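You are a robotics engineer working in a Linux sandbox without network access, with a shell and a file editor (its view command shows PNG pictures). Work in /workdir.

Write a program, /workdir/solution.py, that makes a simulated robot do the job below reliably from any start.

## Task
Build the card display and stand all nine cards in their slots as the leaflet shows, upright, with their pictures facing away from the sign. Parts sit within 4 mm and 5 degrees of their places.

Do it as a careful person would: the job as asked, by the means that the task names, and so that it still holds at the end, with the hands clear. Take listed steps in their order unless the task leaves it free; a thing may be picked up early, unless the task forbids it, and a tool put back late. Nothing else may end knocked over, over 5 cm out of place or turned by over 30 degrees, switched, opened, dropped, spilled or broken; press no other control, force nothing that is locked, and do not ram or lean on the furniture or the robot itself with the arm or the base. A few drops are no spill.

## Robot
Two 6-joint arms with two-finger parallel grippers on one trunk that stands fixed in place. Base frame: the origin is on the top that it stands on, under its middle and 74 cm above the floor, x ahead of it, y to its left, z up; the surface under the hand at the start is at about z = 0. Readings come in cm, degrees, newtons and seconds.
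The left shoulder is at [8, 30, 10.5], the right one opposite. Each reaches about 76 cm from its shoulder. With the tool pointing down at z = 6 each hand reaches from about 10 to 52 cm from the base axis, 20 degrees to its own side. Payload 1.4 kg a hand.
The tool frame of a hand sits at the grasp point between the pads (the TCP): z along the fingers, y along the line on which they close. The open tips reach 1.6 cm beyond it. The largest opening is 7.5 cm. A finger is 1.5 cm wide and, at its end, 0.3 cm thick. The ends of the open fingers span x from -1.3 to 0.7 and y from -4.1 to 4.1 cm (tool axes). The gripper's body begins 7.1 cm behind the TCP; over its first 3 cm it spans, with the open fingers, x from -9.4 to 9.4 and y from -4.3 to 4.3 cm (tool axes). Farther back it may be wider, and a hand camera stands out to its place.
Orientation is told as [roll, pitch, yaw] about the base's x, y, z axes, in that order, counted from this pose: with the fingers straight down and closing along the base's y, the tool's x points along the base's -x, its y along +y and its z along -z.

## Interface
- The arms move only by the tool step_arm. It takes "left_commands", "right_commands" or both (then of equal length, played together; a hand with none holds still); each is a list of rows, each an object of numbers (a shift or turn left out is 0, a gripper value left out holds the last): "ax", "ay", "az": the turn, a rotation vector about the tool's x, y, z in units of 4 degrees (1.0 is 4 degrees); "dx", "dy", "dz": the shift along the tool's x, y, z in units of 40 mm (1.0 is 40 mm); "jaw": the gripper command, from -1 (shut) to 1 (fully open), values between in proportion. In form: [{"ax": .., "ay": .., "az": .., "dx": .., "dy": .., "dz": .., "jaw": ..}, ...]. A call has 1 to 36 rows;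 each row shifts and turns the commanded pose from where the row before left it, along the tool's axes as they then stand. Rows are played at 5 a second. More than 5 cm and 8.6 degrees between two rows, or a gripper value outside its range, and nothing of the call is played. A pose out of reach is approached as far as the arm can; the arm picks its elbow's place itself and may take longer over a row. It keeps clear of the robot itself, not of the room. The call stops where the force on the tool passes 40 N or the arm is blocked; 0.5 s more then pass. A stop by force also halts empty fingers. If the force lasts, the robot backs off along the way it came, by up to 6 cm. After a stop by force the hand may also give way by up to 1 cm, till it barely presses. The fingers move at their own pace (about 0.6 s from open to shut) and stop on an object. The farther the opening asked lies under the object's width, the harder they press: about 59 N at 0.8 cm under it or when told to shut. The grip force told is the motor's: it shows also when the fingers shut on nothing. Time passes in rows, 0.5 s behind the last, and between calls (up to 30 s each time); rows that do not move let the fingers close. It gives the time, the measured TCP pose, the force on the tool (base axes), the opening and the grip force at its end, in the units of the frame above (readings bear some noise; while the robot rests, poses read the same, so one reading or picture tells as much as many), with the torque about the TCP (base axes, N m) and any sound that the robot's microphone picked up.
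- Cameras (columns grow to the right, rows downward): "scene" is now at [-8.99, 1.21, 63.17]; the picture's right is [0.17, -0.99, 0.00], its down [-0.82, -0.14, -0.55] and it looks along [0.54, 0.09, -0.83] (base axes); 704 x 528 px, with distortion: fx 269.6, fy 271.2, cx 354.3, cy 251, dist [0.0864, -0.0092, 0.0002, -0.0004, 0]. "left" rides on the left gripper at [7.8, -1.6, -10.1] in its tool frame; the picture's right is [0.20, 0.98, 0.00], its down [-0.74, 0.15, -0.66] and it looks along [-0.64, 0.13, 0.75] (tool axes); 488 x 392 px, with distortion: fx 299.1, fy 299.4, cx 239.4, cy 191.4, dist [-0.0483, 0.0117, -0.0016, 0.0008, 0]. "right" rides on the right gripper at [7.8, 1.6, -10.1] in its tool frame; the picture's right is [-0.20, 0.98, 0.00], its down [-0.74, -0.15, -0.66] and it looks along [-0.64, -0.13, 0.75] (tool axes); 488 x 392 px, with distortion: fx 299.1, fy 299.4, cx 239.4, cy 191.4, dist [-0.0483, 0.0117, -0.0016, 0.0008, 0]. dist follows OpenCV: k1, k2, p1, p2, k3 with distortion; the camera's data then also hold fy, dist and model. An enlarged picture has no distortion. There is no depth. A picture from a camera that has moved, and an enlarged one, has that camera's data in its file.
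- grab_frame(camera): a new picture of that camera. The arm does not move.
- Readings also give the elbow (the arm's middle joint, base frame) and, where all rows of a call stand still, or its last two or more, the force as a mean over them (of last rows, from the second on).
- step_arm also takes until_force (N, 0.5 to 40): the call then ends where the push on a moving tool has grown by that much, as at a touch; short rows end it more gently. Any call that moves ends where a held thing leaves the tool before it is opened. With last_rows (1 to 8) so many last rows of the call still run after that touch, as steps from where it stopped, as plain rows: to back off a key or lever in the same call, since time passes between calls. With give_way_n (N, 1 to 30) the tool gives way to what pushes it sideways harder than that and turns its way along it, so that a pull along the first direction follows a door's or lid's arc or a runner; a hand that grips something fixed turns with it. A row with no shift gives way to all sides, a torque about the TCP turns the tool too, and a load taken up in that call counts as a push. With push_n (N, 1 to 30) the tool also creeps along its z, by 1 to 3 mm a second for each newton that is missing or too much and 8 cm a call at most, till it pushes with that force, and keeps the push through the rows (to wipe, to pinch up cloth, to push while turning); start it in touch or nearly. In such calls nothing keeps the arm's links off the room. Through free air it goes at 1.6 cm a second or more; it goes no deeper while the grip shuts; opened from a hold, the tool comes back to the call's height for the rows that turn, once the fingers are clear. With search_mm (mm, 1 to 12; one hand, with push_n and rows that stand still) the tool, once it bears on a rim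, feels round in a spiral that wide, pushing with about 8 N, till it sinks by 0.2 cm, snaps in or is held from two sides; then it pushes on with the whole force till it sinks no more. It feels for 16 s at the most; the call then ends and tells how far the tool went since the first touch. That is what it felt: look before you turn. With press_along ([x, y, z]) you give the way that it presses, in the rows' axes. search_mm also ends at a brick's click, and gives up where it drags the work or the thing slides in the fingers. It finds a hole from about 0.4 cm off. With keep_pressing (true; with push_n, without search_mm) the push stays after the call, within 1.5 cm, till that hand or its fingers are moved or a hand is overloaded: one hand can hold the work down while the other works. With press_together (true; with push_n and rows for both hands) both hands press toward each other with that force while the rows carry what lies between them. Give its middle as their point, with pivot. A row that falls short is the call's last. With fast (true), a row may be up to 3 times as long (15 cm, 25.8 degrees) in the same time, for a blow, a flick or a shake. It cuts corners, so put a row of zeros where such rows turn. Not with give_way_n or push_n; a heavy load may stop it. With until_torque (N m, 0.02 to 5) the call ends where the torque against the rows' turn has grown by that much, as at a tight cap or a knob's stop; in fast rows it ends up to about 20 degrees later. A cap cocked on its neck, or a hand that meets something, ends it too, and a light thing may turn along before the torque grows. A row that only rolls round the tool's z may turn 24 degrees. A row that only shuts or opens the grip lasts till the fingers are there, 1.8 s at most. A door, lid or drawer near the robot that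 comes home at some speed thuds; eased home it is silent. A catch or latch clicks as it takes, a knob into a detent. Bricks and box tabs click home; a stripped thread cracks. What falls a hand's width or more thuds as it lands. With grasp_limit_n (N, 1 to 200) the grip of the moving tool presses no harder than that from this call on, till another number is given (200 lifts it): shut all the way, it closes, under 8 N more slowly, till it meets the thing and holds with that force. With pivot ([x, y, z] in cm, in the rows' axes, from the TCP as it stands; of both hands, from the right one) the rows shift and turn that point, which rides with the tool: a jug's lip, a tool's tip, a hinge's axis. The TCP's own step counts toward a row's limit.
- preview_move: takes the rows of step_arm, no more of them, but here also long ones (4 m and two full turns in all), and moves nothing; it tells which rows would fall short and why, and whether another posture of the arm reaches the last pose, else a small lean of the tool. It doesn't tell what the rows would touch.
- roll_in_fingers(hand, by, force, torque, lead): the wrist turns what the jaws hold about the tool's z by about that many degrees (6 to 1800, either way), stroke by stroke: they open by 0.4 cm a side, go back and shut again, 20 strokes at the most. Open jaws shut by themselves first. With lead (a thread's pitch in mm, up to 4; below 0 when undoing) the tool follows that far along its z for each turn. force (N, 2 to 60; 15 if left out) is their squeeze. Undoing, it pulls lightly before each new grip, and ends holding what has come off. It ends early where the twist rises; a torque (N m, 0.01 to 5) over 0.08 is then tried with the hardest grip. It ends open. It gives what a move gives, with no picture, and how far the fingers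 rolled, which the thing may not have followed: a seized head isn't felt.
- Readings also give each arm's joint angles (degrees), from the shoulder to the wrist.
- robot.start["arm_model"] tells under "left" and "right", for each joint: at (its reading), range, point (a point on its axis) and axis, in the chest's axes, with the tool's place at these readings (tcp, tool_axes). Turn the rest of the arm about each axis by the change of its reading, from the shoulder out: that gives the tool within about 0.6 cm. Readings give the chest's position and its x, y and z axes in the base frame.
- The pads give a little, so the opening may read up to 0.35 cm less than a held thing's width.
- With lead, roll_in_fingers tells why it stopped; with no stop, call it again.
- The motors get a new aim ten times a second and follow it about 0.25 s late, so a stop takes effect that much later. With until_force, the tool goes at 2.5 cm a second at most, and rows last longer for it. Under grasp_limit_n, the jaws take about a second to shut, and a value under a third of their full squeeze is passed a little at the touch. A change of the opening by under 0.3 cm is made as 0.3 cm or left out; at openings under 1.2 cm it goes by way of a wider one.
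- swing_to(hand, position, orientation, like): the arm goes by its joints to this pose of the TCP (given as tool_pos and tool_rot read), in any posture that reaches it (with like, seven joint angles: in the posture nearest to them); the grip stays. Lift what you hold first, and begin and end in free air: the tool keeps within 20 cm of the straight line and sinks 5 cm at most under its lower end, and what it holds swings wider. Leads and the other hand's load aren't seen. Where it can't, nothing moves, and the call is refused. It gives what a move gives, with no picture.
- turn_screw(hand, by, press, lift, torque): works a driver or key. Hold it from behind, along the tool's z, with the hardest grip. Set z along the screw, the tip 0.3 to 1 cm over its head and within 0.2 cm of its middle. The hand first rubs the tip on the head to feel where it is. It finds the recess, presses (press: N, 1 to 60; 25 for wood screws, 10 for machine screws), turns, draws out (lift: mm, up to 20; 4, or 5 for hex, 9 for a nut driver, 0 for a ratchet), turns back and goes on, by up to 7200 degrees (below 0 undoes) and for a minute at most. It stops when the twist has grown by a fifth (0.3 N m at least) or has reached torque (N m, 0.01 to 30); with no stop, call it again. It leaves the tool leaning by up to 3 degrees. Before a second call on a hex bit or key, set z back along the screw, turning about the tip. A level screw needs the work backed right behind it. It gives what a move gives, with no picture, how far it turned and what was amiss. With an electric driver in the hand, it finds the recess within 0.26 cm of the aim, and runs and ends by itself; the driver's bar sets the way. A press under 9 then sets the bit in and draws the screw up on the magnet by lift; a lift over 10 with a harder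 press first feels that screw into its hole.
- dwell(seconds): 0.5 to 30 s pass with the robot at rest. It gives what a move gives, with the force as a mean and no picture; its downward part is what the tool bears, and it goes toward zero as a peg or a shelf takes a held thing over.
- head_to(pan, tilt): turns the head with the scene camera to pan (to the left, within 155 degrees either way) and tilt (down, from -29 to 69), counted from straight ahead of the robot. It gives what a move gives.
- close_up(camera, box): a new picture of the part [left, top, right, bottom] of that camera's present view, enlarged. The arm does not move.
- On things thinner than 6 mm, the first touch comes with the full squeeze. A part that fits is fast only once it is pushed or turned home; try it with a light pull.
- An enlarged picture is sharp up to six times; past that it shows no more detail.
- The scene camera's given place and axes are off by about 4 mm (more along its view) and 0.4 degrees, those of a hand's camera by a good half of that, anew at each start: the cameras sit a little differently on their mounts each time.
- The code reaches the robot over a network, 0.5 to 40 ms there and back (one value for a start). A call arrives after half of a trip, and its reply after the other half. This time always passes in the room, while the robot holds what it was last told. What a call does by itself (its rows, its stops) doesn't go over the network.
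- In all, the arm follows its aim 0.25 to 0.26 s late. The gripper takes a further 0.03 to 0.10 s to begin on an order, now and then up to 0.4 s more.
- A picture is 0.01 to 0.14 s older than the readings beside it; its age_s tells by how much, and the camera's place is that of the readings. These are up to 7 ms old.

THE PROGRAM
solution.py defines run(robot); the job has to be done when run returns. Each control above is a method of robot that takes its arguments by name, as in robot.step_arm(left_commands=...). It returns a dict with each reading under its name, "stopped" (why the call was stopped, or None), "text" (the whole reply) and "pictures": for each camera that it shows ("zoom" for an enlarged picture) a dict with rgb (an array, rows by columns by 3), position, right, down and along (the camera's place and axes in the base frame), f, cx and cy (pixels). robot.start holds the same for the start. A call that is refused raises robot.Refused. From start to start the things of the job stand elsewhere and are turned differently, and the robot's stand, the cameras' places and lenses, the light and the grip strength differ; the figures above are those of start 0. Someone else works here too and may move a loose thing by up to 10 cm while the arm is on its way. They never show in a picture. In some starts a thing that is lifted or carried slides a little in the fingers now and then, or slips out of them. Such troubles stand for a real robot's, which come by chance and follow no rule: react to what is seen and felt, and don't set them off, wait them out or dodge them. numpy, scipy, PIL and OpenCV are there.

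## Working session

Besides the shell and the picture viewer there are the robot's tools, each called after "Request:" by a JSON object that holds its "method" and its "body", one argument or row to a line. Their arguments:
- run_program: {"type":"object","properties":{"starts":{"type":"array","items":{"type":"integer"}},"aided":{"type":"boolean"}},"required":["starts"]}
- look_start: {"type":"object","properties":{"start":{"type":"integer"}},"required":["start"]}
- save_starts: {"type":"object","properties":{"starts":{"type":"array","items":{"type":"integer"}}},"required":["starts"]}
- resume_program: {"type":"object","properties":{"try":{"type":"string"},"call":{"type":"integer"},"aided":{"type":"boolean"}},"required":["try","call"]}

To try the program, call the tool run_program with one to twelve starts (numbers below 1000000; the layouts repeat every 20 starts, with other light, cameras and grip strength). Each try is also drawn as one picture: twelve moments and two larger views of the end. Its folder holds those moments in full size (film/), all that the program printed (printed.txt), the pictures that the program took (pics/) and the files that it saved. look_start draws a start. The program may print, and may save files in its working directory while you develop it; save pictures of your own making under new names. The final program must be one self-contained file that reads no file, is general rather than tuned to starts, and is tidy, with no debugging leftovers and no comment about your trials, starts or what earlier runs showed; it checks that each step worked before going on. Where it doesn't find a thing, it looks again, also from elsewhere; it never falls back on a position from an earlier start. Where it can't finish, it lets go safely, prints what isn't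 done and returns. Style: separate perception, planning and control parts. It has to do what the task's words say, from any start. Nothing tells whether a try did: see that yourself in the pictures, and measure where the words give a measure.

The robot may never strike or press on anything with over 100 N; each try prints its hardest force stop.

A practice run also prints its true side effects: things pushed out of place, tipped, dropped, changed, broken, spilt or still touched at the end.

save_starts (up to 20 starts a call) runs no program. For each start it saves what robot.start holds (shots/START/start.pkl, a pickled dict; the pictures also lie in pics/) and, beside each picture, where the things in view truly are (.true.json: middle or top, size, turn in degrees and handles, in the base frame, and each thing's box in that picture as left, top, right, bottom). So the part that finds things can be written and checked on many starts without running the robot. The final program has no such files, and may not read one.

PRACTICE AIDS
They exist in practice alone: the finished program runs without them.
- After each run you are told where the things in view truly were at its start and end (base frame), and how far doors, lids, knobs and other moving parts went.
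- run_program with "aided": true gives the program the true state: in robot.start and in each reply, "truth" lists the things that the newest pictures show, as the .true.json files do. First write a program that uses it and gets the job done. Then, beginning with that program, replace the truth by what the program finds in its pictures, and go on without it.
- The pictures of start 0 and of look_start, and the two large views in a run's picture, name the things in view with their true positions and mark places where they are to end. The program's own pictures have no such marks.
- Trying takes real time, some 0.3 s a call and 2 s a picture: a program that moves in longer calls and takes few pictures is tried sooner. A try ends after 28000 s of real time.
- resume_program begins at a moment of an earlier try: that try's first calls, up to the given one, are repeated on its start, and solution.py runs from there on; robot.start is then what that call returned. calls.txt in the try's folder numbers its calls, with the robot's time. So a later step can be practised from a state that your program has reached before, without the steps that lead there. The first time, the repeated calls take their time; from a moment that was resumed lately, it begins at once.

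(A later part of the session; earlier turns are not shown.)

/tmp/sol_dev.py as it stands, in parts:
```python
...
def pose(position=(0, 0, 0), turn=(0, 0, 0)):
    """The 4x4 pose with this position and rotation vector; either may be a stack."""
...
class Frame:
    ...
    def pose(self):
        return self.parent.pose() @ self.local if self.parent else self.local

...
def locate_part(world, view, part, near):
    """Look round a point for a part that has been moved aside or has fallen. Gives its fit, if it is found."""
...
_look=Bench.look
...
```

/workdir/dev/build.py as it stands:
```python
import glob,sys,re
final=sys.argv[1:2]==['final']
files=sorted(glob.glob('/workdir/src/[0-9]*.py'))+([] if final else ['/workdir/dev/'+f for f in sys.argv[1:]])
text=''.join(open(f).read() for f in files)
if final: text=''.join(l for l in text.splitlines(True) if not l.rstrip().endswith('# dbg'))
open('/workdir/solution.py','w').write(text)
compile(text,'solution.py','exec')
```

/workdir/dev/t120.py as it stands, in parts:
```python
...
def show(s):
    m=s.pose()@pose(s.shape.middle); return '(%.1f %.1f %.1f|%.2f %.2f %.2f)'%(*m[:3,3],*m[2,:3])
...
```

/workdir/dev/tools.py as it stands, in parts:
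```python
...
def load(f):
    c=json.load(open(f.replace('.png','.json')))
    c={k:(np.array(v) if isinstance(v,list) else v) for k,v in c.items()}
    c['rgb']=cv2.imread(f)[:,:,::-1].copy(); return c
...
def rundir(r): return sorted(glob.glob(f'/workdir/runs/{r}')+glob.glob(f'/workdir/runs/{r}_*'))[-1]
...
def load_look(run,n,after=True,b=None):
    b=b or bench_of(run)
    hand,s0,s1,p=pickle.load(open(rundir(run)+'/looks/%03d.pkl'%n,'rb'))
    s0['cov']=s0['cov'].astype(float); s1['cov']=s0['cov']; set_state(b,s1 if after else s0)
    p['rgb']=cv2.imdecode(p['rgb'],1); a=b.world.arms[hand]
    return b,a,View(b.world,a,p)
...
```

```bash
cd /workdir; sed -n 670,840p src/40_perception.py
```

```text
        spots = np.array(spots)
        for height in set(spots[:, 2]) - set(maps):
            maps[height] = edge_maps(world, view, thing, centre, height)
        scores = np.zeros((len(yaws), size, size), np.float32)
        for score, yaw in zip(scores, yaws):
            cells = np.rint(transform(pose(turn=yaw * Z), spots[:, :3])[:, :2] / CELL).astype(int) + LONGEST
            directions = np.rint((spots[:, 3] + yaw) / np.pi * DIRECTIONS).astype(int) % DIRECTIONS
            for (i, j), height, direction in zip(cells, spots[:, 2], directions):
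                score += maps[height][direction, i:i + size, j:j + size]
        peaks = scores == ndimage.maximum_filter(scores, 7, mode="wrap")
        for k, i, j in np.argwhere(peaks & (scores > 0.6 * scores.max())):
            place = np.r_[centre[:2] + (np.array([i, j]) - NEARBY) * CELL, 0]
            found.append((scores[k, i, j] / len(spots), pose(place, yaws[k] * Z) @ rest))
    return sorted(found, key=lambda each: -each[0])[:count]


def is_double(world, view, part):
    """Whether a part is thought to be just where a view shows another of its kind."""
    eye = view.camera.pose()[:3, 3]
    beyond = eye + 3 * (transform(part.pose(), part.shape.spots[:, :3]) - eye)
    return any(hidden_by_boxes(eye, beyond, *world.boxes([other])).any(1).mean() > 0.7
               for other in world.things() if other.name == part.name and other is not part)


def best_fit(world, view, thing, guesses, deviations, least=0.6, as_seen=False):
    """Try a thing at each of these local poses, and keep the one that fits the view best, if any does.

    The deviations go by the world's axes for a thing on the table, by the tool's for a held one, else by its own.
    Guesses that come from the view itself are as far off as the camera is.
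    """
    before, things = world.snapshot(), world.family(thing)
    best, best_state, best_merit = None, before, 0.0
    for guess in guesses:
        thing.local = guess
        level = inverse(guess) @ pose(transform(guess, thing.shape.middle[None])[0])
        axes = level if not thing.parent else np.eye(4) if thing.parent.shape else inverse(guess)
        world.loosen(thing, deviations, axes)
        if as_seen:
            middle, camera = guess @ level, view.camera.pose()
            sight = unit((middle - camera)[:3, 3])
            across = unit(np.cross(sight, camera[:3, 0]))
            ray = from_axes(across, np.cross(sight, across), sight, middle[:3, 3])
            world.loosen(thing, spread(0, 30, 30, 0), level)
            world.narrow(world.errors(thing, view.camera, ray, deviations)[2:5])
        fit = fit_view(world, view, things)
        better = fit.good and fit.total > 30 and fit.overall > least and fit.merit > best_merit
        if better and not (as_seen and is_double(world, view, thing)):
            best, best_state, best_merit = fit, world.snapshot(), fit.merit
        world.restore(before)
    world.restore(best_state)
    return best


def track(world, view, root, things, deviations):
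    """Fit things where they are thought to be and, if that leaves edges unexplained, as if they had been nudged."""
    before = world.snapshot()
    fit = fit_view(world, view, things)
    if fit.total < (30 if root.parent else 60) or (fit.good and fit.weakest > 0.45):
        return fit
    after = world.snapshot()
    world.restore(before)
    moved = best_fit(world, view, root, [root.local], deviations, 0.65 if root.parent else 0.7)
    if moved and not (fit.good and (moved.merit < fit.merit + 4 or moved.weakest < fit.weakest + 0.15)):
        say('  tracked',root.name,'%.2f %.2f -> %.2f %.2f'%(fit.overall,fit.weakest,moved.overall,moved.weakest),(inverse(before[0][world.frames.index(root)])@root.local)[:3,3])  # dbg
        return moved
    world.restore(after)
    return fit


def paint_evidence(world, view, part, paints):
    """How much each of these paints suits the spots of a part that a view shows."""
    camera, points = view.camera.pose(), transform(part.pose(), part.shape.spots[:, :3])
    poses, halves = world.boxes([thing for thing in world.things() if thing is not part])
    pixels = view.project(transform(inverse(camera), points))
    shown = view.shows(pixels) & ~hidden_by_boxes(camera[:3, 3], points, poses, halves + 0.2).any(1)
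    colours = view.colours(pixels[None, shown])[0]
    return np.array([np.log(likeness(colours, PAINTS.index(paint)) + 0.02).sum() for paint in paints])


def lettering_evidence(view, part):
    """Above zero if a view shows the gap between a part's words on the side of its middle where it belongs."""
    to_camera = inverse(view.camera.pose()) @ part.pose()
    for gap in part.shape.word_gaps:
        pixels = view.project(transform(to_camera, np.array([gap, gap * (-1, 1, 1)])))
        if unit(inverse(to_camera)[:3, 3] - gap[0])[1] * np.sign(gap[0, 1]) > 0.3 and view.shows(pixels).all():
            blank, lettered = view.colours(pixels)[..., 1].mean(1)
            return (lettered - blank) / (lettered + blank + 10)
    return 0.0


def twin_merits(world, view, part):
    """How well a view shows a part each way round. A hole counts for it even if only half of its rim shows."""
    before, merits = world.snapshot(), []
    for twin in part.shape.twins:
        world.relabel(part, twin)
        fit = fit_view(world, view, [part])
        merits.append(fit.total * (fit.overall - 0.25) + 100 * fit.good * lettering_evidence(view, part))
        world.restore(before)
    return np.array(merits)


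HIGHEST_PROP = 5.2
FALLEN = spread(3.0, 2.5, 0.6, 0.35)
PROPPED = np.array([8 * DEG, 0, 0, 0, 0.3, 0.3])      # one picture leaves it open how far a propped part has rolled


def floors_under(world, part, where):
    """Points of the table, and of the low things on it, that lie under a part at this pose."""
    skin, sky = transform(where, part.shape.skin), 99999 * Z
    grid = np.meshgrid(*(np.arange(skin[:, k].min(), skin[:, k].max(), 0.25) for k in (0, 1)), 0.0)
    points = np.stack(grid, -1).reshape(-1, 3)
    points = points[hidden_by_boxes(sky, points, where @ part.shape.boxes, np.abs(part.shape.halves - 0.25)).any(1)]
    poses, halves = world.boxes([thing for thing in world.things() if thing is not part])
    tops = poses[:, 2, 3] + np.sum(np.abs(poses[:, 2, :3]) * halves, 1)
    low = tops < HIGHEST_PROP
    points[:, 2] = (hidden_by_boxes(sky, points, poses[low], halves[low]) * tops[low]).max(1, initial=0)
    return points


def resting_poses(world, part, seen, eye):
    """How a part that looks as if at this level pose may truly lie: flat on what is under it, or propped up on it."""
    skin, middle = transform(seen, part.shape.skin), transform(seen, part.shape.middle[None])[0] * (1, 1, 0)
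    bottom, top = middle + skin[:, 2].min() * Z, middle + skin[:, 2].max() * Z

    def lying(height, slopes):
        move = pose(middle + height * Z, np.cross(np.r_[slopes, 0], Z)) @ pose(-bottom)
        change = transform(move, top[None])[0] - top
        return shifted(move @ seen, change[2] * (eye - top) / (eye - top)[2] - change)

    flat = propped = lying(np.percentile(floors_under(world, part, seen)[:, 2], 60), (0, 0))
    for _ in range(2):
        x, y, z = (floors_under(world, part, propped) - transform(propped, part.shape.middle[None]) * (1, 1, 0)).T
        lowest_plane = linprog(Z, -np.c_[x, y, np.ones(len(z))], -z, bounds=[(-0.6, 0.6), (-0.6, 0.6), (0, None)]).x
        propped = lying(lowest_plane[2], lowest_plane[:2])
    return [flat, propped] if np.abs(transform(propped - flat, part.shape.skin)).max() > 0.3 else [flat]


def locate_part(world, view, part, near):
    """Look round a point for a part that has been moved aside or has fallen. Gives its fit, if it is found."""
    last, shape, eye = part.pose(), part.shape, view.camera.pose()[:3, 3]
    outlines = [seen for _, seen in outline_search(world, view, part, shifted(shape.rests, 0.5 * Z), near, 14)
                if abs(seen[2, 0]) > 0.5 or seen[:3, 0] @ last[:3, 0] > 0]      # a sign rolls, but keeps its heading
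    homes = [(parent.pose() @ local if parent else local, depth) for parent, local, depth in part.homes]
    guesses = [where @ twin for seen in outlines[:6] for where in resting_poses(world, part, seen, eye)
               for twin in shape.twins]
    fit = refit(world, view, part, [home for home, _ in homes] + guesses, FALLEN)
    if fit:
        part.depth = max([depth for home, depth in homes if np.abs(part.pose() - home).max() < 0.7], default=0.0)
        if shape.long_axis is X and np.abs(part.pose()[2, :3]).max() < np.cos(5 * DEG):
            world.loosen(part, PROPPED, pose(shape.middle))
    return fit


def locate(world, view, thing, count=10):
    """Look for a thing that may be anywhere on the table. Gives its fit, if it is found."""
    guesses = colour_search(world, view, thing, world.family(thing), count)
    return refit(world, view, thing, [guess for guess, score in guesses if score > 0.5 * guesses[0][1]],
                 spread(0.7 if thing.name == "leaflet" else 0.03, 3.5, 1.2, 0.03))


def refit(world, view, thing, guesses, deviations):
    """Put a thing at the best of these poses in the world, if a view shows enough of it there."""
    before, parent, known = world.snapshot(), thing.parent, thing.known
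    thing.known = True
    world.attach(thing, None, thing.pose(), np.zeros(6))
    fit = best_fit(world, view, thing, guesses, deviations, 0.72 if thing.shape.weight else 0.6, as_seen=True)
    if fit and fit.total > 45 and fit.merit > thing.shape.least_merit:
        return fit
    thing.parent, thing.known = parent, known
    world.restore(before)
    return None
```

```bash
cd /workdir/dev; cat t124.py; grep -nE "DROP|study|found|TROUBLE|!!" ../runs/068_start116/log.txt | tail -30; python3 t124.py 068_start116 725 727 729 731 733 736; sed -n 190,225p ../src/20_kit.py
```

```text
from tools import *
run=sys.argv[1]; ims=[]
for n in map(int,sys.argv[2:]):
    b,a,v=load_look(run,n); ims.append(raw(v,0.9))
grid(ims,cols=3)
276:DROP shelf 0.70 [ 52.73 -18.35  10.25] [0.01 0.   1.  ]
277:TROUBLE Stopped dropped shelf
281:  study shelf [133.5  66. ]
283:  study shelf [266.1  140.09]
285:  study shelf [388.35 198.59]
286:found shelf [ 52.68 -18.41  -0.12] [ 0.   -0.01  1.  ] 0.0 was [ 52.92 -18.38   9.71] 1.0
339:DROP shelf 0.25 [ 63.82 -25.49   8.93] [-0.    0.01  1.  ]
340:TROUBLE Stopped dropped shelf
344:  study shelf [110.18  54.11]
346:  study shelf [143.88  85.35]
348:  study shelf [199.09 117.12]
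349:found shelf [ 63.34 -26.54   0.35] [-0.  0.  1.] 0.0 was [ 64.01 -25.4    8.76] 0.8912594498675547
446:DROP shelf 0.46 [ 60.25 -20.28  15.84] [-0.  0.  1.]
447:TROUBLE Stopped dropped shelf
452:  study shelf [111.16  68.83]
454:  study shelf [247.89 138.8 ]
456:  study shelf [324.95 182.12]
457:found shelf [ 56.76 -16.57  -0.16] [-0.   -0.01  1.  ] 0.0 was [ 60.48 -20.31  15.41] 0.9436376625841314
583:DROP sign 0.42 [ 56.09 -16.    18.06] [-0.14 -0.51  0.85]
584:TROUBLE Stopped dropped sign
593:  study sign [9.22 7.04]
595:  study sign [13.28  8.39]
597:  study sign [27.97 20.18]
598:found sign [ 54.39 -13.66  -0.19] [0.01 0.03 1.  ] 0.0 was [ 56.02 -14.71  16.46] 0.0
601:  study sign [16.96 11.56]
603:  study sign [20.26 12.91]
605:  study sign [28.08 17.78]
606:found sign [ 53.03 -16.38  -0.01] [-0.01  0.1   0.99] 0.0 was [ 56.02 -14.71  16.46] 0.0
671:    raise Trouble(f"the {thing.name} is not to be found")
672:<run_path>.Trouble: the sign is not to be found
    shape.block((-0.4, -0.4, POST_LENGTH - POST_TIP), (0.4, 0.4, POST_LENGTH))
    shape.tubes.append((0, 0, POST_LENGTH - POST_TIP, POST_LENGTH, 0.6, 0.3))
    shape.ring(0, 0, POST_LENGTH, 0.3, Z)
    shape.ring(0, 0, 0.03, 0.56, -Z)
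    shape.patch((0, 0, 4), (0, 0, 19), 8)
    shape.holds([(0, 0, z) for z in (3, 6, 9, 12, 15, 17.5)], Y, 1.2)
    shape.holds([(x, 0, z) for x in (-1.2, -0.9, 0.9, 1.2) for z in (3, 7, 13, 17)], Y, 1.2, rescue=True)
    shape.lies([90 * X], [X])
    shape.long_axis = Z
    return shape.done()


def sign_shape():
    shape = Shape("sign", 1, 1.2, (0, 0, 2.25))
    shape.cuboid((-10.5, -1.1, 0), (10.5, 1.1, 4.5))
    for x in (-SOCKET_X, SOCKET_X):
        shape.ring(x, 0, 0, 0.72, -Z, hole=True, corners=6)
    for side in (-1, 1):
        shape.patch((-10, 0.6 * side, 4.5), (10, 0.6 * side, 4.5), 12)
        shape.word_gaps.append(np.array([(-side * x, 1.1 * side, z) for x in (2.3, 2.45, 2.6)
                                         for z in np.linspace(1.8, 2.7, 7)]))
    shape.holds(list(itertools.product((-9, -6, -3, 0, 3, 6, 9), [0], (2.2, 3.7))), Y, 2.2)
    shape.holds(list(itertools.product((-9, -6, -3, 0, 3, 6, 9), [0], [0.8])), Y, 2.2, rescue=True)
    shape.holds(list(itertools.product((-9, -6, -3, 0, 3, 6, 9), (-1.2, 1.2), [2.25])), Z, 4.5, rescue=True)
    shape.lies([0 * X, 90 * X], [X])
    return shape.done()


def card_shape(paint):
    shape = Shape(paint, 1, 0.09, (0, 0, CARD_HEIGHT / 2))
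    x, y = CARD_WIDTH / 2, CARD_THICKNESS / 2
    shape.cuboid((-x, -y, 0), (x, y, CARD_HEIGHT))
    shape.drawing(np.array([(-2.32, -y, 2.6), (-2.32, -y, 7.6), (2.32, -y, 7.6), (2.32, -y, 2.6)]), -Y, paint)
    shape.patch((-2.8, 0, 8.1), (2.8, 0, 8.1), 5)
    for side in (-2.8, 2.8):
        shape.patch((side, 0, 5), (side, 0, 7), 2)
```

View /workdir/view/a.png

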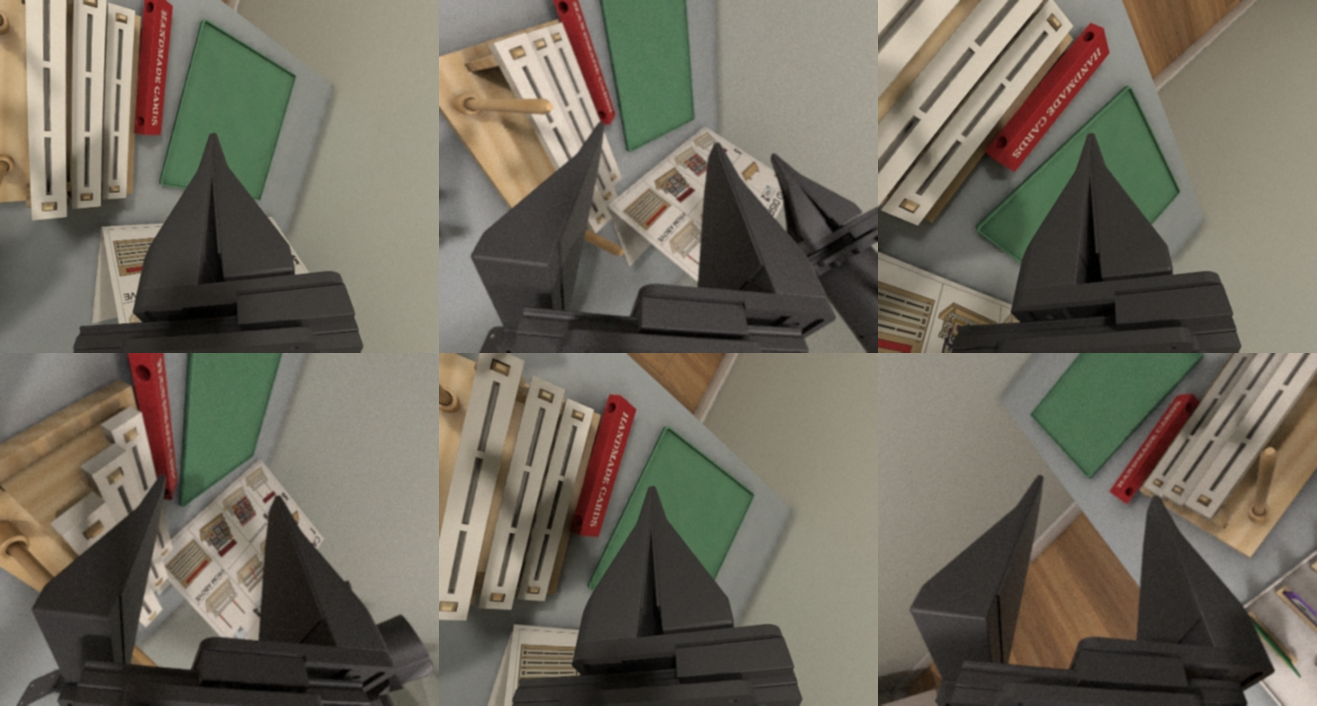

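```bash
cd /workdir/dev; grep -nE "DROP|study|found|TROUBLE|!!|\[5(0|1)[0-9]\] look" ../runs/068_start119/log.txt | cut -c1-200 | sed -n 1,60p; cat > t125.py <<'EOF'
from tools import *
from t120 import show
run=sys.argv[1]
for n in map(int,sys.argv[2:]):
    b,a,v=load_look(run,n,after=False); w=b.world
    P=[f for f in w.frames if f.shape and not f.known]
    if not P: print(n,'known'); continue
    s=P[0]
    hand,s0,s1,pic=pickle.load(open(rundir(run)+'/looks/%03d.pkl'%n,'rb')); pic['rgb']=cv2.imdecode(pic['rgb'],1)
    b.driver.picture=lambda *x,**k:pic
    v,_=sol_dev._look(b,a)
    fit=locate_part(w,v,s,s.pose()[:2,3])
    print(n,'%d/%.2f%s'%(fit.total,fit.overall,show(s)) if fit else '-')
EOF
python3 t125.py 068_start119 509 511 513
```

```text
250:DROP shelf 0.74 [ 55.15 -24.96  12.03] [ 0.26 -0.    0.97]
251:TROUBLE Stopped dropped shelf
255:  study shelf [59.25 41.65]
257:  study shelf [139.75  98.8 ]
259:  study shelf [215.5  153.38]
260:found shelf [ 52.28 -21.5    2.04] [ 0.    0.38 -0.92] 0.0 was [ 55.3  -24.83  11.52] 1.0
352:!! stopped [ -9.23  62.17  33.23  50.13  50.92 -42.28] []
353:TROUBLE Stopped the right arm was stopped: stopped in row 4 (right hand): the held thing left the tool; the commanded pose is now the measured one
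358:  study shelf [121.64  66.13]
360:  study shelf [246.09 134.62]
362:  study shelf [392.61 217.16]
363:found shelf [ 68.79 -32.1    0.32] [ 0.   -0.02  1.  ] 0.0 was [ 69.37 -28.82   5.37] 0.8941115143552291
417:  [500] look right z1.0 shelf 154/0.92 sign 21/0.61
420:DROP shelf 0.75 [ 49.35 -16.02  18.13] [ 0.   -0.01  1.  ]
421:TROUBLE Stopped dropped shelf
423:  [511] look right z1.0 base 537/0.87 sign 48/1.00
424:  [513] look left z1.0 base 409/0.88 white tray 304/0.58 sign 52/0.99
425:  [515] look right z1.0 base 222/0.88 white tray 272/0.73 shelf 147/0.13X sign 26/0.88
426:  study shelf [-17.24   6.99]
427:  [517] look right z1.0 base 336/0.90 white tray 182/0.72 shelf 215/0.18X
428:  study shelf [-32.93  17.34]
430:  [519] look right z1.0 base 320/0.87 white tray 45/0.70 shelf 166/0.74
431:  study shelf [56.32 43.09]
432:found shelf [ 42.06 -15.58   8.13] [-0.06 -0.02  1.  ] 0.0 was [ 49.39 -16.06  17.32] 0.7409638554216867
479:TROUBLE Astray the post is not where it should be
570:DROP sign 0.22 [ 59.5  -16.28  16.39] [-0.11 -0.21  0.97]
571:TROUBLE Stopped dropped sign
575:  study sign [45.01 79.69]
577:  study sign [ 95.15 169.48]
579:  study sign [147.52 223.03]
581:found sign [ 59.82 -17.72   2.19] [ 0.03 -0.99 -0.11] 0.0 was [ 59.84 -15.77  14.74] 0.7295865322219897Traceback (most recent call last):
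  File "/workdir/dev/t125.py", line 5, in <module>
    b,a,v=load_look(run,n,after=False); w=b.world
          ~~~~~~~~~^^^^^^^^^^^^^^^^^^^
  File "/workdir/dev/tools.py", line 23, in load_look
    hand,s0,s1,p=pickle.load(open(rundir(run)+'/looks/%03d.pkl'%n,'rb'))
                             ~~~~^^^^^^^^^^^^^^^^^^^^^^^^^^^^^^^^^^^^^^
FileNotFoundError: [Errno 2] No such file or directory: '/workdir/runs/068_start119/looks/509.pkl'
```

```bash
cd /workdir/dev; python3 t125.py 068_start119 511 513; python3 t124.py 068_start119 511 513 515 517 519
```

```text
511 -
513 49/0.90(50.9 -20.2 1.8|0.02 1.00 0.01)
```

View /workdir/view/a.png

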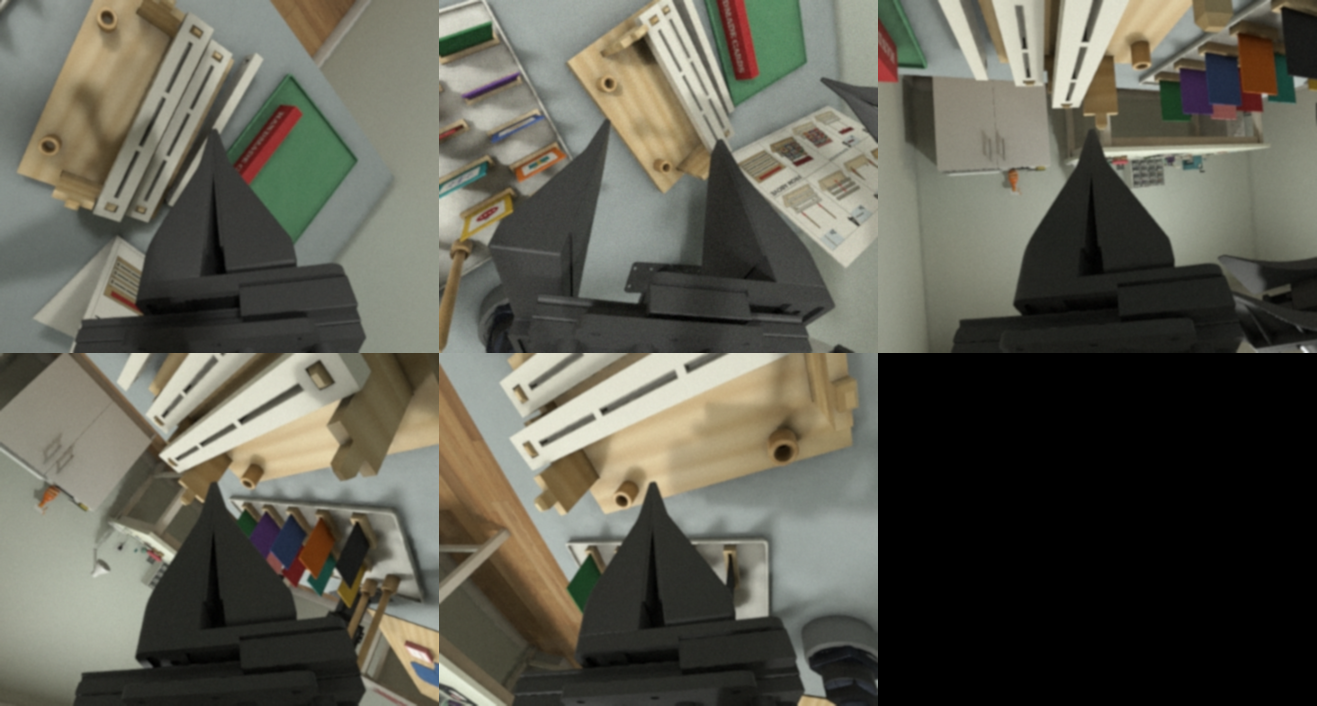

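```bash
cd /workdir/dev; python3 build.py final; cd ..; grep -n "say(\|# dbg" solution.py | head; awk 'length>120' solution.py | wc -l; wc -l solution.py; python3 -c "import ast;ast.parse(open('solution.py').read())"; python3 -m pyflakes solution.py 2>&1 | head; cp -r src src_069; cp solution.py solution_069_final.py
```

```text
0
3204 solution.py
python3.13: No module named pyflakes
```

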